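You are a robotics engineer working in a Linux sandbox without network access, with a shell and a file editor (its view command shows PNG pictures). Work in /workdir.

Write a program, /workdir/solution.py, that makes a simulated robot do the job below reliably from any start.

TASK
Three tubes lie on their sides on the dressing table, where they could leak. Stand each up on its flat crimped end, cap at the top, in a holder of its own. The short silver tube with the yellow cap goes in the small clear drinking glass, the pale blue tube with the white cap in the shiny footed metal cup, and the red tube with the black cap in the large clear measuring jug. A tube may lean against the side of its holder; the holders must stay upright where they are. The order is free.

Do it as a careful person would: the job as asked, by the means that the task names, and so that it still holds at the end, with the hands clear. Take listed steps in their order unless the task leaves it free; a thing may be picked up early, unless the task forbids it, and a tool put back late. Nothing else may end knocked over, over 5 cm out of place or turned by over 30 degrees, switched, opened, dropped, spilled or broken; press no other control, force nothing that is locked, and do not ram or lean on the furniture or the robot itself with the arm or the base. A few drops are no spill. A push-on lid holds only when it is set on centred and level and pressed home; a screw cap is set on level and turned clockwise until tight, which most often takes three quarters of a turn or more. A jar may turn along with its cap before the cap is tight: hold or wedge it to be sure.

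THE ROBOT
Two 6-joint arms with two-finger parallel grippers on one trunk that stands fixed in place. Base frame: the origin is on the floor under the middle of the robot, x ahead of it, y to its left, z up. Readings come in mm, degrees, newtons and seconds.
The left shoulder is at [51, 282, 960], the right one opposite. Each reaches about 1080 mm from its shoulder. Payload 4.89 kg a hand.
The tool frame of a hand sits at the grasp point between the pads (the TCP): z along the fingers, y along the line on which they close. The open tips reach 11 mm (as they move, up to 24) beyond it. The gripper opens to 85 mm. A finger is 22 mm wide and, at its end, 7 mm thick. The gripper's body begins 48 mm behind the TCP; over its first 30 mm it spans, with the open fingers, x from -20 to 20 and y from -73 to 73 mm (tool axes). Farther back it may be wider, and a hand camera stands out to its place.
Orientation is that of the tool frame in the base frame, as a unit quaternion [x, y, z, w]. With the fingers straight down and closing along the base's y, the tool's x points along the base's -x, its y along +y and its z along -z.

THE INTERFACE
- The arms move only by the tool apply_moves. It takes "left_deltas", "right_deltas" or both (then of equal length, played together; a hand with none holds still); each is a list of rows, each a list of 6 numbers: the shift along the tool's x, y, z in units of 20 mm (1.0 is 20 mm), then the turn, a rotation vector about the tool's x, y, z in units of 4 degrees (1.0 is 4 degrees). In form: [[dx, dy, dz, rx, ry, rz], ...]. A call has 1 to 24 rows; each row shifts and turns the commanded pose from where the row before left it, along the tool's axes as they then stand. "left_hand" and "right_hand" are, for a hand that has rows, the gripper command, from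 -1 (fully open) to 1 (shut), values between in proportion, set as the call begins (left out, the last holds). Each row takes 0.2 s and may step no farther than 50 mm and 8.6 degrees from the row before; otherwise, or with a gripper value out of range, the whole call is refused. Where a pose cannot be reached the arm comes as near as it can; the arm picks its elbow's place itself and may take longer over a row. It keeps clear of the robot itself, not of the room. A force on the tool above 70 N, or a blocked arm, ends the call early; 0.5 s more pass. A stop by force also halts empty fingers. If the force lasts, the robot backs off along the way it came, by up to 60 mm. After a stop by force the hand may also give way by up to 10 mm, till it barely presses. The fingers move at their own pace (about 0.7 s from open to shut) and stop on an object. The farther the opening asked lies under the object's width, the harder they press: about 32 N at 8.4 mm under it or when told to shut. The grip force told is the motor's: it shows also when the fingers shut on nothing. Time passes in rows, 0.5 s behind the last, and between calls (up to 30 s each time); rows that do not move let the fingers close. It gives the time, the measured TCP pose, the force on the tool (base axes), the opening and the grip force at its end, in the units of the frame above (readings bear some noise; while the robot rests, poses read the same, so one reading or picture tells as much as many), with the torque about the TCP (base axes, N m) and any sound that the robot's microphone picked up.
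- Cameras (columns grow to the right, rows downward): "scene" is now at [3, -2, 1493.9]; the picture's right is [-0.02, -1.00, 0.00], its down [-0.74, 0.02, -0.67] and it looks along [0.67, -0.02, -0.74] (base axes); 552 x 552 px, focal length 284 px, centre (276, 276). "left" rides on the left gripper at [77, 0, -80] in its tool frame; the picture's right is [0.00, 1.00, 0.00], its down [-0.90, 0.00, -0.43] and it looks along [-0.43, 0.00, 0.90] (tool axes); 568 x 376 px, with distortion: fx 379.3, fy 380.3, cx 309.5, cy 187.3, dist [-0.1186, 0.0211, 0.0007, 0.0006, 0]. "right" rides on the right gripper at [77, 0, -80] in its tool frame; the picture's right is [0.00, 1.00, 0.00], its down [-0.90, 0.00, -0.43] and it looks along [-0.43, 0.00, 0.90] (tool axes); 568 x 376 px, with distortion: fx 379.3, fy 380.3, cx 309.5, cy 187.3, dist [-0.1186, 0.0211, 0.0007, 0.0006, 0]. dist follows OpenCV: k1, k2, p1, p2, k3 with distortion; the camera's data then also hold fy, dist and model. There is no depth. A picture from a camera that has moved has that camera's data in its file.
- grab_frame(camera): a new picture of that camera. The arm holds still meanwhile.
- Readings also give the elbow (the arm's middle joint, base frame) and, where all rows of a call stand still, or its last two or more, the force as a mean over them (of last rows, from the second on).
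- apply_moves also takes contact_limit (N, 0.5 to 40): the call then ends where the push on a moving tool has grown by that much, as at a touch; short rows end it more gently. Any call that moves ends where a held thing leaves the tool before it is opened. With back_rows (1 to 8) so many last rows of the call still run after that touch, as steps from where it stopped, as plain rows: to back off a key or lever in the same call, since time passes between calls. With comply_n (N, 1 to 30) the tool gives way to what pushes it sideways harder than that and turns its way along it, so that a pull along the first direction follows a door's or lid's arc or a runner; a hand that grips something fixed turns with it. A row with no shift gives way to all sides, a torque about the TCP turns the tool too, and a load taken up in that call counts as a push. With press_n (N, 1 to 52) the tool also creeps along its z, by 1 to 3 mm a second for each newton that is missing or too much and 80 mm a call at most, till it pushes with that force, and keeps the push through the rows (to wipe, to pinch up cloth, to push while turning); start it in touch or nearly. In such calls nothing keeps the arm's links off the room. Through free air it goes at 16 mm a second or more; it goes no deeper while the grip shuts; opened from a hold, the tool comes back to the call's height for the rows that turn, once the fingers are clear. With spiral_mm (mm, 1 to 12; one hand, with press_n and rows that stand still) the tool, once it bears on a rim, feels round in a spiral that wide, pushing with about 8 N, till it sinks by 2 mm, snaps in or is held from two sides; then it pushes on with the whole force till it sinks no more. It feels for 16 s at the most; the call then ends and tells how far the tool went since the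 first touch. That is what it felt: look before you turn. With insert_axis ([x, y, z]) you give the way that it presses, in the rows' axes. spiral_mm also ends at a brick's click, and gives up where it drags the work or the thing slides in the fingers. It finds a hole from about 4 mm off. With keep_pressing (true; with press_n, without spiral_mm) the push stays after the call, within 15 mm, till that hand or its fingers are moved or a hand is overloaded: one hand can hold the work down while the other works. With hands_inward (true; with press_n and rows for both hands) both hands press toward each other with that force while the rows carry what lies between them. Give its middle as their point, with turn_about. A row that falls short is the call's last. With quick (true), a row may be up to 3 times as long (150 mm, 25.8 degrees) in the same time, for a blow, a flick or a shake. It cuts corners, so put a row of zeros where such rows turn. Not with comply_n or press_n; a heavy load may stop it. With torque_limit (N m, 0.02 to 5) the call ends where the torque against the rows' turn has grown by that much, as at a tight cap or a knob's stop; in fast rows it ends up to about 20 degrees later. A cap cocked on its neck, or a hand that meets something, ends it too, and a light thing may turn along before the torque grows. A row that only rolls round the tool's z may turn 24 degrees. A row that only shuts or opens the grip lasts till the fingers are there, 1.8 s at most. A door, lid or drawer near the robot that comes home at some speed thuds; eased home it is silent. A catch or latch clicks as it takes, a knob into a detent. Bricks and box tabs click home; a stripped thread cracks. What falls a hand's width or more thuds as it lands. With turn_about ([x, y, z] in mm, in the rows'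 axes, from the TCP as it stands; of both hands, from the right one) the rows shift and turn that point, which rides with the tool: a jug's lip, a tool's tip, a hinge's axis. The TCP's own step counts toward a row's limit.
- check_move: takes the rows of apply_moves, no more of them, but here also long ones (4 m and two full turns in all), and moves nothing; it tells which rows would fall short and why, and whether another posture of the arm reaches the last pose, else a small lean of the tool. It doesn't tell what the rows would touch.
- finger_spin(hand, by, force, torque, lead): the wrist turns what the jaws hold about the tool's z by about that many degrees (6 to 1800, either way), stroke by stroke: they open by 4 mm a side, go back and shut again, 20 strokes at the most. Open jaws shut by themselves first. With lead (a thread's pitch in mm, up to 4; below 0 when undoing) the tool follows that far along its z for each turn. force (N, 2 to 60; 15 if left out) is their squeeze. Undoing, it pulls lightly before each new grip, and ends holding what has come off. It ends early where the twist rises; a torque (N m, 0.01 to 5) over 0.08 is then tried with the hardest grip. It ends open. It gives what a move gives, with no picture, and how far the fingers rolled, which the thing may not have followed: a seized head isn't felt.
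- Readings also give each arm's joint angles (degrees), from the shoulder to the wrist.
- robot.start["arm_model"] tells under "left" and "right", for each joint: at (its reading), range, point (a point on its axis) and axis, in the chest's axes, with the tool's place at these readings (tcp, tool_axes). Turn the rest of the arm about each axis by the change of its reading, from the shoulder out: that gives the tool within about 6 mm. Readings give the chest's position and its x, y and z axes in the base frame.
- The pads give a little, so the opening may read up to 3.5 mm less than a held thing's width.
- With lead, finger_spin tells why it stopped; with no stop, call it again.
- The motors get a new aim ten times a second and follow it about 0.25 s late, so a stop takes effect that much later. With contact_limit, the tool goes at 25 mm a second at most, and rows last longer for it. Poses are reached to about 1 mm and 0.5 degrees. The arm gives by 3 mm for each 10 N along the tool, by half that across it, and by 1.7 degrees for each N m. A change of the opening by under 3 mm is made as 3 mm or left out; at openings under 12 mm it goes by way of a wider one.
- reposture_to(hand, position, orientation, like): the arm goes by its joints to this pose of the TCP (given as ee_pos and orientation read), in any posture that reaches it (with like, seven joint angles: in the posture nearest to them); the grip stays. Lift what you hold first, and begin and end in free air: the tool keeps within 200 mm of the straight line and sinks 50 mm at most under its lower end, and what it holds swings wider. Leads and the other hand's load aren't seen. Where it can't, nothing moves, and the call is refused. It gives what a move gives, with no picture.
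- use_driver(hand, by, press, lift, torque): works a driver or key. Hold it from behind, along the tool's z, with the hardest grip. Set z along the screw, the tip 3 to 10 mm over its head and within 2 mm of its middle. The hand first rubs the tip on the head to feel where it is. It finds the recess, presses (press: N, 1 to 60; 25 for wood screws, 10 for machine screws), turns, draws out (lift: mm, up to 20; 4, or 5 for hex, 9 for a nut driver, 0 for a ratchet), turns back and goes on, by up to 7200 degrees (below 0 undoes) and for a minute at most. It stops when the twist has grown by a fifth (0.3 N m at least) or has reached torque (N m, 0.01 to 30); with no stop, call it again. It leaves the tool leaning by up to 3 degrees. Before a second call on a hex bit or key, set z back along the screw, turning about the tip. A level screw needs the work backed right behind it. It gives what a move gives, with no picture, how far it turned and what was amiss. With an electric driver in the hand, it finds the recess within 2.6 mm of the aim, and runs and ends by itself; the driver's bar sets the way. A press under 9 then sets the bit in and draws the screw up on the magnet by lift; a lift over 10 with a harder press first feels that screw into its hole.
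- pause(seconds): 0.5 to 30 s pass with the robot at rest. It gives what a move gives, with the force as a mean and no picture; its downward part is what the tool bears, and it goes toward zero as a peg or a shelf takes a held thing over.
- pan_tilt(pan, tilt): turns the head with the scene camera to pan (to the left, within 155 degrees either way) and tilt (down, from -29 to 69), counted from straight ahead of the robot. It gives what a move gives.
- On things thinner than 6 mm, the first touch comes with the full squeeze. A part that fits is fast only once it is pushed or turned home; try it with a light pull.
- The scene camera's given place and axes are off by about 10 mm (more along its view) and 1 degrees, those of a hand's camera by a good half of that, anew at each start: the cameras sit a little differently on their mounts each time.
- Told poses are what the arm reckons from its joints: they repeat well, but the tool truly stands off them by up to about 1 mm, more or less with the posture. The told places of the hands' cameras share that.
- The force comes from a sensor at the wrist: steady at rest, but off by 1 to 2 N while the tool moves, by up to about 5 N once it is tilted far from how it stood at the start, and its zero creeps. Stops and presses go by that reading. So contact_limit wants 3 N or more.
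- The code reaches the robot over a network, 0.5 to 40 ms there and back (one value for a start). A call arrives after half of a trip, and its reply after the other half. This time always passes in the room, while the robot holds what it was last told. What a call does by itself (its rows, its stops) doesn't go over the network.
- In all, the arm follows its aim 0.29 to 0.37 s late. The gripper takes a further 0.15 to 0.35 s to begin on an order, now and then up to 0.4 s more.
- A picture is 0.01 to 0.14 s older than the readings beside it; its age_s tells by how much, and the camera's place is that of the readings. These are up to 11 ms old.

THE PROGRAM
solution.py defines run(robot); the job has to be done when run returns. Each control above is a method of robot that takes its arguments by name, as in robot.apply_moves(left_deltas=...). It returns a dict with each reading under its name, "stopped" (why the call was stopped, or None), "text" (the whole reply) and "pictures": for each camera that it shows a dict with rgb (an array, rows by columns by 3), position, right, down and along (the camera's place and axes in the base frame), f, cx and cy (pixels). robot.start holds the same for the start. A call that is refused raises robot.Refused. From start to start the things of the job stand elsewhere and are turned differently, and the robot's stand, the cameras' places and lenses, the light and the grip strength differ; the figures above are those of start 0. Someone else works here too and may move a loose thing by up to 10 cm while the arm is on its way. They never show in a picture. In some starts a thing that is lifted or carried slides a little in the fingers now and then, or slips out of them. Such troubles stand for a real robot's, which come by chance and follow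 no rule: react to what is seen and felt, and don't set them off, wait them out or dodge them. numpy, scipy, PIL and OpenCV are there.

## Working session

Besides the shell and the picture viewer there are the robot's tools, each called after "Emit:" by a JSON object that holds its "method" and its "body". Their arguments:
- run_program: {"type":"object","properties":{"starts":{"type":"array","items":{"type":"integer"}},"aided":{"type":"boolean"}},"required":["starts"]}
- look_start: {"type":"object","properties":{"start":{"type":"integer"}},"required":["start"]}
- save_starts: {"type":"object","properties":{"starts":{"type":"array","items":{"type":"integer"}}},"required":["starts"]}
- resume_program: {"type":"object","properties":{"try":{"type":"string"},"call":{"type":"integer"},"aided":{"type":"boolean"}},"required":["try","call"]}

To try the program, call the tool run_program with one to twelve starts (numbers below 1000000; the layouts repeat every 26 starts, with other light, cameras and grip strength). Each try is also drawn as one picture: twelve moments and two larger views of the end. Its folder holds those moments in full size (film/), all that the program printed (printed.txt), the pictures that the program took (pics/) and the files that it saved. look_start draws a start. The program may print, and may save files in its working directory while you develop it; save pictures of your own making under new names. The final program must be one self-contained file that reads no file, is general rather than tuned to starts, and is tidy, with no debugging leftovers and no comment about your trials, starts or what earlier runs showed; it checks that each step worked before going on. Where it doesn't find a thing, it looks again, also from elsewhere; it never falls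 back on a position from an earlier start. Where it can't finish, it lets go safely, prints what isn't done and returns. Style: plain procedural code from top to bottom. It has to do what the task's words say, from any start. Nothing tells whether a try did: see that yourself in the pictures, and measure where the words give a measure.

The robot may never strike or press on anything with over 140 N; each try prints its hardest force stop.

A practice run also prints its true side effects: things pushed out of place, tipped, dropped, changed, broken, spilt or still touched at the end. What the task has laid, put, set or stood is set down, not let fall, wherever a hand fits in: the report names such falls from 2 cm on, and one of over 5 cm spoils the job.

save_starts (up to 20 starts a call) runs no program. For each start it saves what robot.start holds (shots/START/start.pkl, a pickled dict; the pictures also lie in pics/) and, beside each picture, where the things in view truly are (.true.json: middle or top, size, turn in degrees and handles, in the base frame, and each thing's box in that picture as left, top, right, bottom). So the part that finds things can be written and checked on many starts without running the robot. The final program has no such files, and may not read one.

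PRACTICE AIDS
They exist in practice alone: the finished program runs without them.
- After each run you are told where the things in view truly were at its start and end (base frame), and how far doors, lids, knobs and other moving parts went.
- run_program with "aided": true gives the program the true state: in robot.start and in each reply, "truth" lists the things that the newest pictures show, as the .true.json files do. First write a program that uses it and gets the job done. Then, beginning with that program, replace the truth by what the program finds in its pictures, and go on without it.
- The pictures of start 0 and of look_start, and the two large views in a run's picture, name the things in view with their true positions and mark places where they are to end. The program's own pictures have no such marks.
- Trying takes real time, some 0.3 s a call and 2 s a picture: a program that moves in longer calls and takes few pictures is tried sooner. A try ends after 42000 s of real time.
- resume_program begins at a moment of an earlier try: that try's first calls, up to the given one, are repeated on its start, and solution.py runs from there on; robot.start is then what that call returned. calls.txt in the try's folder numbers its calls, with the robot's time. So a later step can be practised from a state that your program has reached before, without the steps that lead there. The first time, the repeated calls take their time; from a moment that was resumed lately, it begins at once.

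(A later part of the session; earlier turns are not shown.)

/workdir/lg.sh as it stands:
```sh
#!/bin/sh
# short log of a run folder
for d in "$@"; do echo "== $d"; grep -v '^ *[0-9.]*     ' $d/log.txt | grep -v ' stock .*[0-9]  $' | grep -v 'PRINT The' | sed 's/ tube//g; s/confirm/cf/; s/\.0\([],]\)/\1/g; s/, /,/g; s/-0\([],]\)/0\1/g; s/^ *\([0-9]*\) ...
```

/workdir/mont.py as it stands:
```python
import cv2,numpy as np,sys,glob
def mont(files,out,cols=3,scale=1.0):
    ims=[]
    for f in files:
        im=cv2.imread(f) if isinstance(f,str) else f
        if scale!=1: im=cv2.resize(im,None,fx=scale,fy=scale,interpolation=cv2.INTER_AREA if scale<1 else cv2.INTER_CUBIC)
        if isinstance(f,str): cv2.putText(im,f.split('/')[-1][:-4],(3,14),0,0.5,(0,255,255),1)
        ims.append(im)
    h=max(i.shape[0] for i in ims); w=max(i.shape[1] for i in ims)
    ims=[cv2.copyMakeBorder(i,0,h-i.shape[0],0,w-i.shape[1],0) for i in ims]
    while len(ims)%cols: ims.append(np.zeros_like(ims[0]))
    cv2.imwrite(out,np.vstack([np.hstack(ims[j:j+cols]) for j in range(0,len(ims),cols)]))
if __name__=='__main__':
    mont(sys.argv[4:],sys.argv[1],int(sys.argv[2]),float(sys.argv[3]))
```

Emit:
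{"method": "run_program", "body": {"starts": [0,5,8,9,10,11,12,13,14,15]}}

```text
start 0: the program ran to its end; ended at 600 s after 298 calls; force stops 0; side effects: none; picture: runs/013_start0/film.png
truly, at the start (base frame, mm): foot cream tube middle [793.0, 73.0, 830.0], turned 81.0 degrees; rinse cup top [895.0, -73.0, 826.0], turned -108.0 degrees; hand cream tube middle [905.0, 268.0, 829.0], turned -99.0 degrees; tumbler top [759.0, 362.0, 834.0], turned -9.0 degrees; hair gloss tube middle [744.0, -195.0, 829.0], turned 88.0 degrees; jug top [709.0, -395.0, 824.0], turned 6.0 degrees; measuring jug middle [724.0, -394.0, 892.0], turned 6.0 degrees; toothbrush tumbler middle [759.0, 362.0, 871.0], turned -9.0 degrees; hair gloss cap middle [817.0, -198.0, 834.0], turned 88.0 degrees
truly, at the end (base frame, mm): foot cream tube middle [909.0, -70.0, 883.0], turned -82.0 degrees; rinse cup top [895.0, -73.0, 826.0], turned -108.0 degrees; hand cream tube middle [768.0, 354.0, 898.0], turned -133.0 degrees; tumbler top [759.0, 362.0, 834.0], turned -9.0 degrees; hair gloss tube middle [731.0, -405.0, 898.0], turned 63.0 degrees; jug top [709.0, -395.0, 824.0], turned 6.0 degrees; hair gloss cap middle [748.0, -413.0, 969.0], turned 63.0 degrees; measuring jug middle [724.0, -394.0, 892.0], turned 6.0 degrees; hand cream cap middle [775.0, 347.0, 961.0], turned -133.0 degrees
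truly, parts that move: towel warmer door turns from 0 (shut) to 80 (open) degrees: -0 at the start, -0 to -0 on the way, -0 at the end; top right table drawer slides from 0 (shut) to 380 (open) mm: 0 at the start, 0 to 0 on the way, 0 at the end; towel warmer switch turns from -10 (shut) to 10 (open) degrees: -10 at the start, -10 to -10 on the way, -10 at the end; top left table drawer slides from 0 (shut) to 380 (open) mm: 0 at the start, 0 to 0 on the way, 0 at the end; cleaner start button slides from 0 (shut) to 3 (open) mm: -0 at the start, -0 to -0 on the way, -0 at the end; ultrasonic cleaner lid turns from 0 (shut) to 100 (open) degrees: -0 at the start, -0 to -0 on the way, -0 at the end
Looking again: the red tube slipped out of the fingers.
Looking again: the blue tube slipped out of the fingers.
Looking again: the silver tube slipped out of the fingers.

start 5: the program ran to its end; ended at 729 s after 373 calls; force stops 0; side effects: none; picture: runs/013_start5/film.png
truly, at the start (base frame, mm): foot cream tube middle [868.0, 176.0, 830.0], turned -19.0 degrees; rinse cup top [809.0, 17.0, 826.0], turned 26.0 degrees; hand cream tube middle [756.0, 224.0, 829.0], turned 130.0 degrees; tumbler top [743.0, 496.0, 834.0], turned -146.0 degrees; hair gloss tube middle [797.0, -308.0, 829.0], turned -165.0 degrees; hand cream cap middle [708.0, 184.0, 836.0], turned 130.0 degrees; measuring jug middle [754.0, -486.0, 892.0], turned -96.0 degrees; toothbrush tumbler middle [743.0, 496.0, 871.0], turned -146.0 degrees; hair gloss cap middle [817.0, -379.0, 834.0], turned -165.0 degrees; rinsing glass middle [809.0, 17.0, 868.0], turned 26.0 degrees; foot cream cap middle [886.0, 227.0, 837.0], turned -19.0 degrees
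truly, at the end (base frame, mm): foot cream tube middle [814.0, 29.0, 883.0], turned -17.0 degrees; rinse cup top [809.0, 17.0, 826.0], turned 26.0 degrees; hand cream tube middle [756.0, 497.0, 899.0], turned -88.0 degrees; tumbler top [743.0, 496.0, 834.0], turned -146.0 degrees; hair gloss tube middle [775.0, -483.0, 897.0], turned 48.0 degrees; jug top [756.0, -471.0, 824.0], turned -96.0 degrees; hand cream cap middle [764.0, 496.0, 961.0], turned -88.0 degrees; hair gloss cap middle [791.0, -496.0, 969.0], turned 50.0 degrees
truly, parts that move: towel warmer door turns from 0 (shut) to 80 (open) degrees: -0 at the start, -0 to -0 on the way, -0 at the end; top left table drawer slides from 0 (shut) to 380 (open) mm: 0 at the start, 0 to 0 on the way, 0 at the end; towel warmer switch turns from -10 (shut) to 10 (open) degrees: -10 at the start, -10 to -10 on the way, -10 at the end; cleaner start button slides from 0 (shut) to 3 (open) mm: -0 at the start, -0 to -0 on the way, -0 at the end; ultrasonic cleaner lid turns from 0 (shut) to 100 (open) degrees: -0 at the start, -0 to -0 on the way, -0 at the end; top right table drawer slides from 0 (shut) to 380 (open) mm: 0 at the start, 0 to 0 on the way, 0 at the end; hair dryer switch slides from 0 (shut) to 12 (open) mm: -0 at the start, -0 to -0 on the way, -0 at the end
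Looking again: the blue tube slipped out of the fingers.
Looking again: the red tube slipped out of the fingers.
Looking again: the red tube slipped out of the fingers.
Looking again: the red tube slipped out of the fingers.
Looking again: the red tube slipped out of the fingers.
Not done: the red tube isn't seen standing in the jug.

start 8: the program ran to its end; ended at 403 s after 194 calls; force stops 0; side effects: none; picture: runs/013_start8/film.png
truly, at the start (base frame, mm): foot cream tube middle [736.0, -13.0, 830.0], turned 117.0 degrees; rinse cup top [640.0, -220.0, 826.0], turned 131.0 degrees; hand cream tube middle [882.0, 149.0, 829.0], turned 164.0 degrees; tumbler top [791.0, 320.0, 834.0], turned 25.0 degrees; hair gloss tube middle [767.0, -271.0, 829.0], turned -178.0 degrees; jug top [686.0, -519.0, 824.0], turned 43.0 degrees; rinsing glass middle [640.0, -220.0, 868.0], turned 131.0 degrees; measuring jug middle [697.0, -509.0, 892.0], turned 43.0 degrees; foot cream cap middle [687.0, -37.0, 837.0], turned 117.0 degrees; toothbrush tumbler middle [791.0, 320.0, 871.0], turned 25.0 degrees; hair gloss cap middle [769.0, -345.0, 834.0], turned -178.0 degrees; hand cream cap middle [864.0, 89.0, 836.0], turned 164.0 degrees
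truly, at the end (base frame, mm): foot cream tube middle [638.0, -232.0, 882.0], turned 171.0 degrees; rinse cup top [640.0, -220.0, 826.0], turned 131.0 degrees; hand cream tube middle [799.0, 330.0, 899.0], turned -40.0 degrees; tumbler top [791.0, 320.0, 834.0], turned 25.0 degrees; hair gloss tube middle [709.0, -508.0, 898.0], turned -70.0 degrees; jug top [686.0, -519.0, 824.0], turned 43.0 degrees; foot cream cap middle [636.0, -242.0, 936.0], turned 171.0 degrees; hair gloss cap middle [726.0, -503.0, 970.0], turned -70.0 degrees; measuring jug middle [697.0, -509.0, 892.0], turned 43.0 degrees; rinsing glass middle [640.0, -220.0, 868.0], turned 131.0 degrees
truly, parts that move: towel warmer door turns from 0 (shut) to 80 (open) degrees: -0 at the start, -0 to -0 on the way, -0 at the end; towel warmer switch turns from -10 (shut) to 10 (open) degrees: -10 at the start, -10 to -10 on the way, -10 at the end; cleaner start button slides from 0 (shut) to 3 (open) mm: -0 at the start, -0 to -0 on the way, -0 at the end; ultrasonic cleaner lid turns from 0 (shut) to 100 (open) degrees: -0 at the start, -0 to -0 on the way, -0 at the end; top left table drawer slides from 0 (shut) to 380 (open) mm: 0 at the start, 0 to 0 on the way, 0 at the end; top right table drawer slides from 0 (shut) to 380 (open) mm: 0 at the start, 0 to 0 on the way, 0 at the end

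start 9: the program ran to its end; ended at 381 s after 191 calls; force stops 0; side effects: none; picture: runs/013_start9/film.png
truly, at the start (base frame, mm): foot cream tube middle [841.0, 105.0, 830.0], turned -161.0 degrees; rinse cup top [706.0, 85.0, 826.0], turned -166.0 degrees; hand cream tube middle [717.0, 314.0, 829.0], turned -8.0 degrees; tumbler top [715.0, 506.0, 834.0], turned 47.0 degrees; hair gloss tube middle [771.0, -100.0, 829.0], turned -85.0 degrees; jug top [752.0, -361.0, 824.0], turned -44.0 degrees; hand cream cap middle [727.0, 376.0, 836.0], turned -8.0 degrees; measuring jug middle [763.0, -371.0, 892.0], turned -44.0 degrees; toothbrush tumbler middle [715.0, 506.0, 871.0], turned 47.0 degrees; rinsing glass middle [706.0, 85.0, 868.0], turned -166.0 degrees; hair gloss cap middle [844.0, -93.0, 834.0], turned -85.0 degrees
truly, at the end (base frame, mm): foot cream tube middle [718.0, 81.0, 883.0], turned -121.0 degrees; rinse cup top [706.0, 85.0, 826.0], turned -166.0 degrees; hand cream tube middle [724.0, 516.0, 899.0], turned -39.0 degrees; tumbler top [715.0, 506.0, 834.0], turned 47.0 degrees; hair gloss tube middle [775.0, -362.0, 898.0], turned -91.0 degrees; jug top [752.0, -361.0, 824.0], turned -44.0 degrees; hand cream cap middle [729.0, 522.0, 961.0], turned -39.0 degrees; hair gloss cap middle [795.0, -361.0, 969.0], turned -91.0 degrees
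truly, parts that move: towel warmer door turns from 0 (shut) to 80 (open) degrees: -0 at the start, -0 to -0 on the way, -0 at the end; top left table drawer slides from 0 (shut) to 380 (open) mm: 0 at the start, 0 to 0 on the way, 0 at the end; towel warmer switch turns from -10 (shut) to 10 (open) degrees: -10 at the start, -10 to -10 on the way, -10 at the end; middle left table drawer slides from 0 (shut) to 380 (open) mm: -0 at the start, -0 to -0 on the way, -0 at the end; cleaner start button slides from 0 (shut) to 3 (open) mm: -0 at the start, -0 to -0 on the way, -0 at the end; ultrasonic cleaner lid turns from 0 (shut) to 100 (open) degrees: -0 at the start, -0 to -0 on the way, -0 at the end; top right table drawer slides from 0 (shut) to 380 (open) mm: 0 at the start, 0 to 0 on the way, 0 at the end

start 10: the program ran to its end; ended at 734 s after 364 calls; force stops 0; side effects: none; picture: runs/013_start10/film.png
truly, at the start (base frame, mm): foot cream tube middle [923.0, 213.0, 830.0], turned -169.0 degrees; rinse cup top [853.0, 23.0, 826.0], turned -48.0 degrees; hand cream tube middle [846.0, 281.0, 829.0], turned -39.0 degrees; tumbler top [964.0, 287.0, 834.0], turned -173.0 degrees; hair gloss tube middle [863.0, -207.0, 829.0], turned -177.0 degrees; jug top [789.0, -359.0, 824.0], turned 30.0 degrees; measuring jug middle [802.0, -352.0, 892.0], turned 30.0 degrees; rinsing glass middle [853.0, 23.0, 868.0], turned -48.0 degrees; hand cream cap middle [885.0, 330.0, 836.0], turned -39.0 degrees; hair gloss cap middle [868.0, -281.0, 835.0], turned -177.0 degrees; foot cream cap middle [912.0, 267.0, 837.0], turned -169.0 degrees
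truly, at the end (base frame, mm): foot cream tube middle [860.0, 32.0, 882.0], turned 128.0 degrees; rinse cup top [853.0, 23.0, 826.0], turned -48.0 degrees; hand cream tube middle [986.0, 297.0, 898.0], turned -57.0 degrees; tumbler top [976.0, 290.0, 834.0], turned -168.0 degrees; hair gloss tube middle [811.0, -370.0, 898.0], turned -111.0 degrees; jug top [789.0, -359.0, 824.0], turned 30.0 degrees
truly, parts that move: towel warmer door turns from 0 (shut) to 80 (open) degrees: -0 at the start, -0 to -0 on the way, -0 at the end; cleaner start button slides from 0 (shut) to 3 (open) mm: -0 at the start, -0 to -0 on the way, -0 at the end; top right table drawer slides from 0 (shut) to 380 (open) mm: 0 at the start, 0 to 0 on the way, 0 at the end; hair dryer switch slides from 0 (shut) to 12 (open) mm: -0 at the start, -0 to -0 on the way, -0 at the end; top left table drawer slides from 0 (shut) to 380 (open) mm: 0 at the start, 0 to 0 on the way, 0 at the end; towel warmer switch turns from -10 (shut) to 10 (open) degrees: -10 at the start, -10 to -10 on the way, -10 at the end; ultrasonic cleaner lid turns from 0 (shut) to 100 (open) degrees: -0 at the start, -0 to -0 on the way, -0 at the end
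Looking again: the silver tube slipped out of the fingers.
Looking again: the fingers didn't close on the silver tube as they should.
Looking again: the silver tube slipped out of the fingers.
Looking again: the silver tube slipped out of the fingers.

start 11: the program ran to its end; ended at 474 s after 229 calls; force stops 0; side effects: none; picture: runs/013_start11/film.png
truly, at the start (base frame, mm): foot cream tube middle [768.0, -8.0, 830.0], turned 75.0 degrees; rinse cup top [666.0, -89.0, 826.0], turned -70.0 degrees; hand cream tube middle [754.0, 92.0, 829.0], turned -97.0 degrees; tumbler top [751.0, 439.0, 834.0], turned -54.0 degrees; hair gloss tube middle [634.0, -371.0, 829.0], turned 168.0 degrees; jug top [700.0, -550.0, 824.0], turned 130.0 degrees; rinsing glass middle [666.0, -89.0, 868.0], turned -70.0 degrees; hair gloss cap middle [618.0, -443.0, 834.0], turned 168.0 degrees; foot cream cap middle [716.0, 7.0, 837.0], turned 75.0 degrees; measuring jug middle [691.0, -539.0, 892.0], turned 130.0 degrees; hand cream cap middle [817.0, 84.0, 836.0], turned -97.0 degrees; toothbrush tumbler middle [751.0, 439.0, 871.0], turned -54.0 degrees
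truly, at the end (base frame, mm): foot cream tube middle [662.0, -79.0, 882.0], turned 19.0 degrees; rinse cup top [666.0, -89.0, 826.0], turned -70.0 degrees; hand cream tube middle [752.0, 450.0, 898.0], turned -2.0 degrees; tumbler top [751.0, 439.0, 834.0], turned -54.0 degrees; hair gloss tube middle [686.0, -566.0, 897.0], turned 141.0 degrees; jug top [700.0, -550.0, 824.0], turned 130.0 degrees; hair gloss cap middle [673.0, -583.0, 968.0], turned 141.0 degrees; hand cream cap middle [753.0, 462.0, 960.0], turned -2.0 degrees; measuring jug middle [691.0, -539.0, 892.0], turned 130.0 degrees
truly, parts that move: towel warmer door turns from 0 (shut) to 80 (open) degrees: -0 at the start, -0 to -0 on the way, -0 at the end; towel warmer switch turns from -10 (shut) to 10 (open) degrees: -10 at the start, -10 to -10 on the way, -10 at the end; cleaner start button slides from 0 (shut) to 3 (open) mm: -0 at the start, -0 to -0 on the way, -0 at the end; ultrasonic cleaner lid turns from 0 (shut) to 100 (open) degrees: -0 at the start, -0 to -0 on the way, -0 at the end; top left table drawer slides from 0 (shut) to 380 (open) mm: 0 at the start, 0 to 0 on the way, 0 at the end; top right table drawer slides from 0 (shut) to 380 (open) mm: 0 at the start, 0 to 0 on the way, 0 at the end; middle right table drawer slides from 0 (shut) to 380 (open) mm: 0 at the start, 0 to 0 on the way, 0 at the end; light switch turns from -6 (shut) to 6 (open) degrees: 6 at the start, 6 to 6 on the way, 6 at the end

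start 12: the program ran to its end; ended at 538 s after 263 calls; force stops 0; side effects: none; picture: runs/013_start12/film.png
truly, at the start (base frame, mm): foot cream tube middle [938.0, 251.0, 830.0], turned -45.0 degrees; rinse cup top [954.0, -102.0, 826.0], turned -21.0 degrees; hand cream tube middle [771.0, 372.0, 829.0], turned -51.0 degrees; hair gloss tube middle [793.0, -130.0, 829.0], turned 113.0 degrees; jug top [826.0, -417.0, 824.0], turned 75.0 degrees; hair gloss cap middle [861.0, -101.0, 834.0], turned 113.0 degrees
truly, at the end (base frame, mm): foot cream tube middle [965.0, -99.0, 882.0], turned -84.0 degrees; rinse cup top [954.0, -102.0, 826.0], turned -21.0 degrees; hand cream tube middle [958.0, 538.0, 899.0], turned -49.0 degrees; tumbler top [947.0, 529.0, 834.0], turned 39.0 degrees; hair gloss tube middle [848.0, -427.0, 898.0], turned 62.0 degrees; jug top [826.0, -417.0, 824.0], turned 76.0 degrees; night light middle [632.0, 779.0, 1218.0], turned -90.0 degrees
truly, parts that move: top left table drawer slides from 0 (shut) to 380 (open) mm: 0 at the start, 0 to 0 on the way, 0 at the end; towel warmer door turns from 0 (shut) to 80 (open) degrees: -0 at the start, -0 to -0 on the way, -0 at the end; towel warmer switch turns from -10 (shut) to 10 (open) degrees: -10 at the start, -10 to -10 on the way, -10 at the end; middle left table drawer slides from 0 (shut) to 380 (open) mm: -0 at the start, -0 to -0 on the way, -0 at the end; cleaner start button slides from 0 (shut) to 3 (open) mm: -0 at the start, -0 to -0 on the way, -0 at the end; top right table drawer slides from 0 (shut) to 380 (open) mm: 0 at the start, 0 to 0 on the way, 0 at the end; ultrasonic cleaner lid turns from 0 (shut) to 100 (open) degrees: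 -0 at the start, -0 to -0 on the way, -0 at the end
Looking again: the silver tube slipped out of the fingers.

start 13: the program ran to its end; ended at 445 s after 225 calls; force stops 0; side effects: none; picture: runs/013_start13/film.png
truly, at the start (base frame, mm): foot cream tube middle [709.0, -46.0, 830.0], turned 116.0 degrees; rinse cup top [914.0, -109.0, 826.0], turned -146.0 degrees; hand cream tube middle [764.0, 64.0, 829.0], turned 120.0 degrees; tumbler top [806.0, 526.0, 834.0], turned -157.0 degrees; hair gloss tube middle [832.0, -314.0, 829.0], turned -95.0 degrees; jug top [734.0, -510.0, 824.0], turned 67.0 degrees; measuring jug middle [740.0, -497.0, 892.0], turned 67.0 degrees; foot cream cap middle [660.0, -70.0, 837.0], turned 116.0 degrees; hair gloss cap middle [905.0, -320.0, 834.0], turned -95.0 degrees; hand cream cap middle [710.0, 33.0, 836.0], turned 120.0 degrees; rinsing glass middle [914.0, -109.0, 868.0], turned -146.0 degrees
truly, at the end (base frame, mm): foot cream tube middle [924.0, -116.0, 882.0], turned -130.0 degrees; rinse cup top [914.0, -109.0, 826.0], turned -146.0 degrees; hand cream tube middle [816.0, 534.0, 899.0], turned -48.0 degrees; tumbler top [806.0, 526.0, 834.0], turned -157.0 degrees; hair gloss tube middle [759.0, -500.0, 898.0], turned -60.0 degrees; jug top [734.0, -510.0, 824.0], turned 67.0 degrees; hair gloss cap middle [774.0, -492.0, 970.0], turned -60.0 degrees
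truly, parts that move: towel warmer door turns from 0 (shut) to 80 (open) degrees: -0 at the start, -0 to -0 on the way, -0 at the end; cleaner start button slides from 0 (shut) to 3 (open) mm: -0 at the start, -0 to -0 on the way, -0 at the end; towel warmer switch turns from -10 (shut) to 10 (open) degrees: -10 at the start, -10 to -10 on the way, -10 at the end; ultrasonic cleaner lid turns from 0 (shut) to 100 (open) degrees: -0 at the start, -0 to -0 on the way, -0 at the end; top left table drawer slides from 0 (shut) to 380 (open) mm: 0 at the start, 0 to 0 on the way, 0 at the end; top right table drawer slides from 0 (shut) to 380 (open) mm: 0 at the start, 0 to 0 on the way, 0 at the end
Looking again: the blue tube slipped out of the fingers.

start 14: the program ran to its end; ended at 470 s after 232 calls; force stops 0; side effects: none; picture: runs/013_start14/film.png
truly, at the start (base frame, mm): foot cream tube middle [892.0, 93.0, 830.0], turned 90.0 degrees; rinse cup top [781.0, 99.0, 826.0], turned -28.0 degrees; hand cream tube middle [829.0, 175.0, 829.0], turned 105.0 degrees; tumbler top [748.0, 445.0, 834.0], turned 51.0 degrees; hair gloss tube middle [743.0, -16.0, 829.0], turned 30.0 degrees; jug top [795.0, -381.0, 824.0], turned -11.0 degrees; toothbrush tumbler middle [748.0, 445.0, 871.0], turned 51.0 degrees; hand cream cap middle [769.0, 158.0, 836.0], turned 105.0 degrees; rinsing glass middle [781.0, 99.0, 868.0], turned -28.0 degrees; hair gloss cap middle [707.0, 48.0, 834.0], turned 30.0 degrees; measuring jug middle [809.0, -384.0, 892.0], turned -11.0 degrees; foot cream cap middle [837.0, 92.0, 837.0], turned 90.0 degrees
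truly, at the end (base frame, mm): foot cream tube middle [777.0, 88.0, 882.0], turned 156.0 degrees; rinse cup top [781.0, 99.0, 826.0], turned -28.0 degrees; hand cream tube middle [760.0, 447.0, 898.0], turned -78.0 degrees; tumbler top [748.0, 445.0, 834.0], turned 51.0 degrees; hair gloss tube middle [807.0, -361.0, 897.0], turned -33.0 degrees; jug top [795.0, -381.0, 824.0], turned -11.0 degrees; night light middle [632.0, 729.0, 1218.0], turned -90.0 degrees; hand cream cap middle [769.0, 449.0, 961.0], turned -78.0 degrees
truly, parts that move: top left table drawer slides from 0 (shut) to 380 (open) mm: 0 at the start, 0 to 0 on the way, 0 at the end; top right table drawer slides from 0 (shut) to 380 (open) mm: 0 at the start, 0 to 0 on the way, 0 at the end; towel warmer switch turns from -10 (shut) to 10 (open) degrees: -10 at the start, -10 to -10 on the way, -10 at the end; towel warmer door turns from 0 (shut) to 80 (open) degrees: -0 at the start, -0 to -0 on the way, -0 at the end; cleaner start button slides from 0 (shut) to 3 (open) mm: -0 at the start, -0 to -0 on the way, -0 at the end; ultrasonic cleaner lid turns from 0 (shut) to 100 (open) degrees: -0 at the start, -0 to -0 on the way, -0 at the end

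start 15: the program ran to its end; ended at 588 s after 279 calls; force stops 0; side effects: none; picture: runs/013_start15/film.png
truly, at the start (base frame, mm): foot cream tube middle [990.0, 108.0, 830.0], turned -41.0 degrees; rinse cup top [872.0, -120.0, 826.0], turned -25.0 degrees; hand cream tube middle [821.0, 217.0, 829.0], turned -120.0 degrees; tumbler top [890.0, 561.0, 834.0], turned 57.0 degrees; hair gloss tube middle [816.0, -227.0, 829.0], turned -50.0 degrees; jug top [860.0, -533.0, 824.0], turned 105.0 degrees; hand cream cap middle [767.0, 247.0, 836.0], turned -120.0 degrees; rinsing glass middle [872.0, -120.0, 868.0], turned -25.0 degrees; hair gloss cap middle [873.0, -180.0, 835.0], turned -50.0 degrees
truly, at the end (base frame, mm): foot cream tube middle [877.0, -130.0, 882.0], turned 19.0 degrees; rinse cup top [872.0, -120.0, 826.0], turned -25.0 degrees; hand cream tube middle [896.0, 572.0, 899.0], turned 157.0 degrees; tumbler top [890.0, 561.0, 834.0], turned 57.0 degrees; hair gloss tube middle [884.0, -537.0, 898.0], turned -93.0 degrees; jug top [860.0, -533.0, 824.0], turned 105.0 degrees; night light middle [632.0, 779.0, 1218.0], turned -90.0 degrees
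truly, parts that move: top left table drawer slides from 0 (shut) to 380 (open) mm: 0 at the start, 0 to 0 on the way, 0 at the end; middle left table drawer slides from 0 (shut) to 380 (open) mm: -0 at the start, -0 to -0 on the way, -0 at the end; towel warmer door turns from 0 (shut) to 80 (open) degrees: -0 at the start, -0 to -0 on the way, -0 at the end; top right table drawer slides from 0 (shut) to 380 (open) mm: 0 at the start, 0 to 0 on the way, 0 at the end; hair dryer switch slides from 0 (shut) to 12 (open) mm: -0 at the start, -0 to -0 on the way, -0 at the end; towel warmer switch turns from -10 (shut) to 10 (open) degrees: -10 at the start, -10 to -10 on the way, -10 at the end; cleaner start button slides from 0 (shut) to 3 (open) mm: -0 at the start, -0 to -0 on the way, -0 at the end; ultrasonic cleaner lid turns from 0 (shut) to 100 (open) degrees: -0 at the start, -0 to -0 on the way, -0 at the end
Looking again: the silver tube slipped out of the fingers.
Not done: the red tube isn't seen standing in the jug.
```

```bash
cd /workdir; for s in 0 5 10 12 13 15; do ./lg.sh runs/013_start$s | grep -v ' cf o' | grep -v 'PRINT Looking again: the [a-z]* slipped' | sed 's/stopped in row/r/; s/the held thing left the tool; the commanded pose is now the measured one/LEFT/' | cut -c1-170; done
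```

```text
== runs/013_start0
21 PLAN ('red','right',[35,0,-6,0],66,'[738,-128,834.7] h-60 t86')
58 squeeze right 27.3 24.6 15.9 True
61 hold o03 red same 0.46 wide 0.75 d[7,0,-12,-1,-12,0] w 24.6
64 DROP r 14 (right hand): LEFT [([722.6,-98.6,922],18.3,0.1)] ,0],[0,1,-0.0001],[0,0.0001,1]] head pan,tilt: [-1.3,47.8] heard: 
94 PLAN ('red','right',[3,0,-36,0],14,None)
128 squeeze right 28.0 27.7 31.3 True
131 hold o06 red same 0.94 wide 0.95 d[1,1,-1,-1,0,0] w 27.7
139 hold o08 red same 0.88 wide 0.89 d[0,0,-1,0,0,0] w 27.7
157 lower 0.5
189 PLAN ('blue','left',[35,0,20,0],78,'[738,190,835.7] h-150 t84')
226 squeeze left 30.0 26.1 19.5 True
228 hold o12 blue same 0.53 wide 0.67 d[-8,1,10,0,-16,0] w 26.1
246 lower -3.8
281 PLAN ('blue','left',[3,0,-42,0],0,None)
315 squeeze left 30.0 29.6 31.6 True
316 DROP r 6 (left hand): LEFT [([740.3,196.1,885.5],18.7,0.1)] 
349 PLAN ('blue','left',[3,0,-42,0],0,None)
381 squeeze left 30.0 30.0 31.0 True
384 hold o17 blue same 0.80 wide 0.81 d[-1,0,0,-1,1,0] w 30.0
394 hold o19 blue same 0.94 wide 0.77 d[2,1,0,-1,0,0] w 30.0
407 lower 0.6
439 PLAN ('silver','left',[35,0,-6,0],81,'[820,112,836.7] h-120 t84')
474 squeeze left 33.8 30.0 22.4 True
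476 hold o23 silver same 0.53 wide 0.35 d[2,-1,1,1,-1,0] w 30.0
478 DROP r 6 (left hand): LEFT [([821.1,92,940.1],21.4,0.1)] 
509 PLAN ('silver','left',[3,0,-24,-10],56,None)
540 squeeze left 32.0 32.0 30.8 True
543 hold o26 silver same 0.81 wide 0.83 d[-1,1,0,-1,1,0] w 32.0
551 hold o28 silver same 0.85 wide 0.86 d[2,0,0,0,0,0] w 32.0
564 lower 1.2
599 PLAN None
== runs/013_start5
20 PLAN ('blue','left',[3,0,-42,0],0,None)
52 squeeze left 30.0 30.0 42.3 True
54 DROP r 7 (left hand): LEFT [([701.9,179.7,895.7],22,0.2)] 
85 PLAN ('blue','left',[3,0,-42,0],0,None)
117 squeeze left 30.0 30.0 42.5 True
120 hold o05 blue same 0.80 wide 0.80 d[-1,0,0,1,1,0] w 30.0
131 hold o07 blue same 0.84 wide 0.59 d[1,0,0,-1,0,0] w 30.0
144 lower 1.6
175 PLAN ('silver','left',[3,0,-42,-10],33,None)
206 squeeze left 32.0 32.1 42.5 True
208 hold o11 silver same 0.76 wide 0.76 d[1,-1,-1,1,0,0] w 32.1
217 hold o13 silver same 0.96 wide 0.96 d[0,0,0,0,0,0] w 32.1
230 lower 1.9
264 PLAN ('red','right',[35,0,7,0],84,'[828,-248,834.7] h120 t86')
296 squeeze right 27.3 23.9 21.6 True
298 hold o17 red same 0.45 wide 0.77 d[-12,-1,1,2,-30,0] w 23.9
303 DROP r 19 (right hand): LEFT [([792.9,-253.4,989],18.8,0.0)] ,0,-0.0001],[0,1,0],[0.0001,0,1]] head pan,tilt: [0.9,41.3] hear
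331 PLAN ('red','right',[3,0,-6,0],67,'[828,-252,834.7] h120 t86')
362 squeeze right 28.0 27.6 42.6 True
364 DROP r 5 (right hand): LEFT [([815.5,-253.3,883.9],19.2,0.1)] 
395 PLAN ('red','right',[3,0,-6,0],67,'[828,-250,834.7] h120 t86')
426 squeeze right 28.0 27.6 42.8 True
429 hold o22 red same 0.83 wide 0.86 d[1,0,0,0,0,0] w 27.6
442 lower -0.3
475 PLAN ('red','right',[3,0,-42,0],7,None)
503 squeeze right 28.0 28.0 42.6 True
505 DROP r 8 (right hand): LEFT [([824.4,-243.6,906.4],20,0.2)] 
536 PLAN ('red','right',[3,0,-42,0],7,None)
565 squeeze right 28.0 28.0 42.8 True
568 DROP r 9 (right hand): LEFT [([825.9,-242.3,913.5],19.6,0.0)] 
598 PLAN ('red','right',[3,0,-42,0],9,None)
628 squeeze right 28.0 27.6 42.6 True
631 hold o29 red same 0.92 wide 0.94 d[1,-1,0,0,0,0] w 27.6
643 hold o31 red same 0.88 wide 0.89 d[0,0,0,0,0,0] w 27.6
659 lower 0.3
691 stock 650.0 30.0 gla:h 0.80/0.69 met:h 0.83/0.73 jug:h 0.30/0.86 sil:l 0.18/0.41 sil:s 0.68/0.95 blu:l 0.11/0.36 blu:s 0.75/0.76 red:l 0.43/0.20 MISSING ['jug','red']
728 stock 650.0 30.0 gla:h 0.78/0.70 met:h 0.83/0.75 jug:h 0.21/0.82 sil:l 0.14/0.44 sil:s 0.75/0.93 blu:l 0.11/0.33 blu:s 0.76/0.81 red:l 0.38/0.33 MISSING ['jug','red']
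728 PLAN None
728 PRINT Not done: the red isn't seen standing in the jug.
== runs/013_start10
21 PLAN ('red','right',[35,0,20,0],89,'[748,-58,834.7] h-60 t86')
58 squeeze right 27.3 23.9 20.8 True
61 hold o03 red same 0.76 wide 0.83 d[0,-2,0,0,0,0] w 23.9
73 lower -0.0
108 PLAN ('red','right',[3,0,-42,0],6,None)
141 squeeze right 28.0 27.6 40.7 True
144 hold o06 red same 0.96 wide 0.99 d[2,-2,0,1,2,0] w 27.6
152 hold o08 red same 0.91 wide 0.92 d[2,0,-1,0,0,0] w 27.6
169 lower 1.3
202 PLAN ('blue','left',[62,180,-45,0],99,'[788,182,835.7] h60 t84')
236 squeeze left 32.6 28.8 20.4 True
239 hold o12 blue same 0.61 wide 0.66 d[0,0,0,2,0,0] w 28.8
251 lower 2.0
285 PLAN ('blue','left',[3,0,-42,0],0,None)
317 squeeze left 30.0 29.5 39.5 True
319 hold o15 blue same 0.76 wide 0.80 d[0,-1,-1,1,0,0] w 29.5
328 hold o17 blue same 0.91 wide 0.68 d[0,0,0,0,0,0] w 29.5
341 lower -0.3
374 PLAN ('silver','left',[76,0,-6,0],130,'[788,142,836.7] h-150 t83')
409 squeeze left 38.9 33.6 16.8 True
411 DROP r 9 (left hand): LEFT [([927.9,196.2,911.7],28.8,0.1)] 
443 PLAN ('silver','left',[76,0,-6,-10],143,'[788,142,836.7] h-150 t83')
476 squeeze left 38.9 31.6 20.2 False
478 PRINT Looking again: the fingers didn't close on the silver as they should.
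511 PLAN ('silver','left',[48,-16,7,-10],154,'[788,140,836.7] h-150 t83')
543 squeeze left 35.4 30.8 16.8 True
546 hold o25 silver same 0.40 wide 0.45 dNone w 30.8
548 DROP r 5 (left hand): LEFT [([892.2,211.8,987],25.6,0.1)] [[1,0,0],[0,1,0],[0,0,1]] head pan,tilt: [0.4,48] heard: thud,thud 
577 PLAN ('silver','left',[3,16,-45,-18],181,'[788,262,836.7] h150 t84')
610 squeeze left 32.0 32.3 40.4 True
613 DROP r 11 (left hand): LEFT [([900.1,253.3,929.5],21.6,0.0)] 
644 PLAN ('silver','left',[3,0,-42,-10],23,None)
673 squeeze left 32.0 32.3 41.5 True
676 hold o30 silver same 0.59 wide 0.59 d[0,-2,0,2,0,0] w 32.3
686 hold o32 silver same 0.86 wide 0.86 d[1,1,1,-1,0,0] w 32.3
699 lower 1.5
734 PLAN None
== runs/013_start12
22 PLAN ('blue','left',[3,0,-18,0],13,None)
53 squeeze left 30.0 29.9 42.5 True
56 hold o03 blue same 0.89 wide 0.90 d[2,1,0,0,0,0] w 29.9
63 hold o05 blue same 0.73 wide 0.69 d[0,0,0,0,1,0] w 29.9
76 lower 3.4
111 PLAN ('red','right',[35,0,-6,0],71,'[796,-88,834.7] h-120 t86')
147 squeeze right 27.3 24.1 22.0 True
150 hold o09 red same 0.47 wide 0.79 d[8,0,-4,0,-14,0] w 24.1
167 lower -8.8
202 PLAN ('red','right',[3,0,-42,0],8,None)
232 squeeze right 28.0 27.7 42.9 True
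235 hold o12 red same 0.90 wide 0.97 d[1,-1,0,0,0,0] w 27.7
244 hold o14 red same 0.89 wide 0.94 d[0,0,0,0,0,0] w 27.7
261 lower 1.9
294 PLAN ('silver','left',[35,180,-19,0],86,'[838,72,836.7] h-90 t84')
326 squeeze left 33.8 29.5 20.3 True
329 hold o18 silver same 0.75 wide 0.74 d[1,1,1,0,0,0] w 29.2
346 lower 4.9
382 PLAN ('silver','right',[3,0,-42,10],20,None)
412 squeeze right 32.0 32.0 42.9 True
413 DROP r 5 (right hand): LEFT [([832.5,61.7,885.6],24.1,0.1)] 
446 PLAN ('silver','right',[3,0,-42,-10],21,None)
478 squeeze right 32.0 32.0 42.8 True
481 hold o23 silver same 0.80 wide 0.86 d[1,0,0,-1,0,0] w 32.0
489 hold o25 silver same 0.85 wide 0.85 d[1,1,0,0,0,0] w 32.0
503 lower 0.9
538 PLAN None
== runs/013_start13
20 PLAN ('silver','right',[3,0,-42,10],33,None)
54 squeeze right 32.0 31.6 31.4 True
56 hold o03 silver same 0.82 wide 0.84 d[1,-1,1,0,1,0] w 31.6
66 hold o05 silver same 0.78 wide 0.82 d[0,1,-1,0,0,0] w 31.6
79 lower 2.1
113 PLAN ('blue','left',[3,0,-42,0],0,None)
146 squeeze left 30.0 30.0 31.8 True
149 hold o09 blue same 0.85 wide 0.86 d[-1,-1,0,1,0,0] w 30.0
151 DROP r 7 (left hand): LEFT [([735.9,112.6,964.3],21.2,0.1)] 
180 PLAN ('blue','left',[3,0,-36,0],6,None)
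215 squeeze left 30.0 30.0 31.8 True
218 hold o12 blue same 0.84 wide 0.84 d[-1,-1,0,1,0,0] w 30.0
227 hold o14 blue same 0.81 wide 0.80 d[0,1,0,0,0,0] w 30.0
240 lower 2.9
272 PLAN ('red','right',[35,0,-6,0],64,'[788,-180,834.7] h120 t86')
304 squeeze right 27.3 24.0 18.9 True
307 hold o18 red same 0.54 wide 0.75 d[4,0,1,-1,-6,0] w 24.0
321 lower 2.0
354 PLAN ('red','right',[3,0,-42,0],8,None)
384 squeeze right 28.0 28.1 31.7 True
387 hold o21 red same 0.91 wide 0.97 d[1,1,0,0,0,0] w 28.1
396 hold o23 red same 0.91 wide 0.93 d[1,0,-1,0,1,0] w 28.1
413 lower 0.0
445 PLAN None
== runs/013_start15
21 PLAN ('blue','left',[3,0,-42,0],1,None)
55 squeeze left 30.0 29.5 36.7 True
58 hold o03 blue same 0.79 wide 0.81 d[2,1,-1,0,0,0] w 29.5
67 hold o05 blue same 0.74 wide 0.75 d[1,1,0,0,0,0] w 29.5
80 lower 3.5
113 PLAN ('red','right',[35,0,7,0],83,'[878,-288,834.7] h120 t86')
147 squeeze right 27.3 24.5 17.7 True
150 hold o09 red same 0.62 wide 0.85 d[1,0,7,-1,-7,0] w 24.5
163 lower 0.5
197 PLAN ('red','right',[3,0,-36,0],14,None)
228 squeeze right 28.0 28.1 36.6 True
231 hold o12 red same 0.91 wide 0.92 d[2,-1,0,0,0,0] w 28.1
242 hold o14 red same 0.88 wide 0.89 d[0,0,0,0,0,0] w 28.1
258 lower 1.6
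292 stock 698.0 32.0 gla:h 0.90/0.93 met:h 0.90/0.71 jug:h 0.30/0.80 sil:l 0.59/0.92 sil:s 0.29/0.00 blu:l 0.23/0.43 blu:s 0.72/0.87 red:l 0.38/0.44 MISSING ['jug']
333 stock 698.0 32.0 gla:h 0.87/0.94 met:h 0.88/0.76 jug:h 0.22/0.83 sil:l 0.65/0.91 sil:s 0.28/0.00 blu:l 0.22/0.54 blu:s 0.80/0.95 red:l 0.16/0.45 MISSING ['jug','red']
333 PLAN ('silver','left',[35,164,-45,0],165,'[878,112,836.7] h-90 t84')
368 squeeze left 33.8 31.2 20.3 True
371 hold o18 silver same 0.66 wide 0.72 d[2,5,1,-2,0,0] w 30.7
382 DROP r 24 (left hand): LEFT [([876.5,160.3,923.6],24.5,0.2)] ,0,0.0001],[0,1,0],[-0.0001,0,1]] head pan,tilt: [-0.3,45.9] hea
411 stock 698.0 32.0 gla:h 0.89/0.92 met:h 0.89/0.74 jug:h 0.20/0.95 sil:l 0.76/0.97 sil:s 0.22/0.09 blu:l 0.21/0.42 blu:s 0.72/0.87 red:l 0.34/0.44 MISSING ['jug']
453 stock 698.0 32.0 gla:h 0.86/0.93 met:h 0.88/0.78 jug:h 0.22/0.84 sil:l 0.78/0.97 sil:s 0.29/0.00 blu:l 0.20/0.52 blu:s 0.81/0.94 red:l 0.16/0.43 MISSING ['jug','red']
453 PLAN ('silver','right',[3,-8,-42,10],34,None)
488 squeeze right 32.0 31.9 36.5 True
491 hold o21 silver same 0.78 wide 0.83 d[3,0,-1,-1,0,0] w 31.9
499 hold o23 silver same 0.84 wide 0.84 d[0,0,-1,0,0,0] w 31.9
512 lower 1.9
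547 stock 696.0 32.0 gla:h 0.79/0.71 met:h 0.87/0.72 jug:h 0.30/0.84 sil:l 0.24/0.36 sil:s 0.72/0.92 blu:l 0.23/0.41 blu:s 0.65/0.91 red:l 0.39/0.46 MISSING ['jug']
587 stock 696.0 32.0 gla:h 0.75/0.71 met:h 0.86/0.76 jug:h 0.22/0.84 sil:l 0.19/0.40 sil:s 0.74/0.94 blu:l 0.20/0.53 blu:s 0.73/0.95 red:l 0.25/0.39 MISSING ['jug','red']
587 PLAN None
587 PRINT Not done: the red isn't seen standing in the jug.
```

```bash
cd /workdir && python3 mont.py v/m.png 3 0.9 runs/013_start0/o03.jpg runs/013_start5/o17.jpg runs/013_start12/o09.jpg runs/013_start0/o12.jpg runs/013_start13/o18.jpg runs/013_start10/o03.jpg runs/013_start10/o25.jpg runs/013_start0/o23.jpg runs/013_start15/o18.jpg; grep -h heard runs/013_start{0,5,10}/log.txt | sed 's/.*heard/heard/'
```

```text
heard: thud, thud stopped in row 14 (right hand): the held thing left the tool; the commanded pose is now the measured one
heard: thud stopped in row 19 (right hand): the held thing left the tool; the commanded pose is now the measured one
heard: thud, thud stopped in row 5 (left hand): the held thing left the tool; the commanded pose is now the measured one
```

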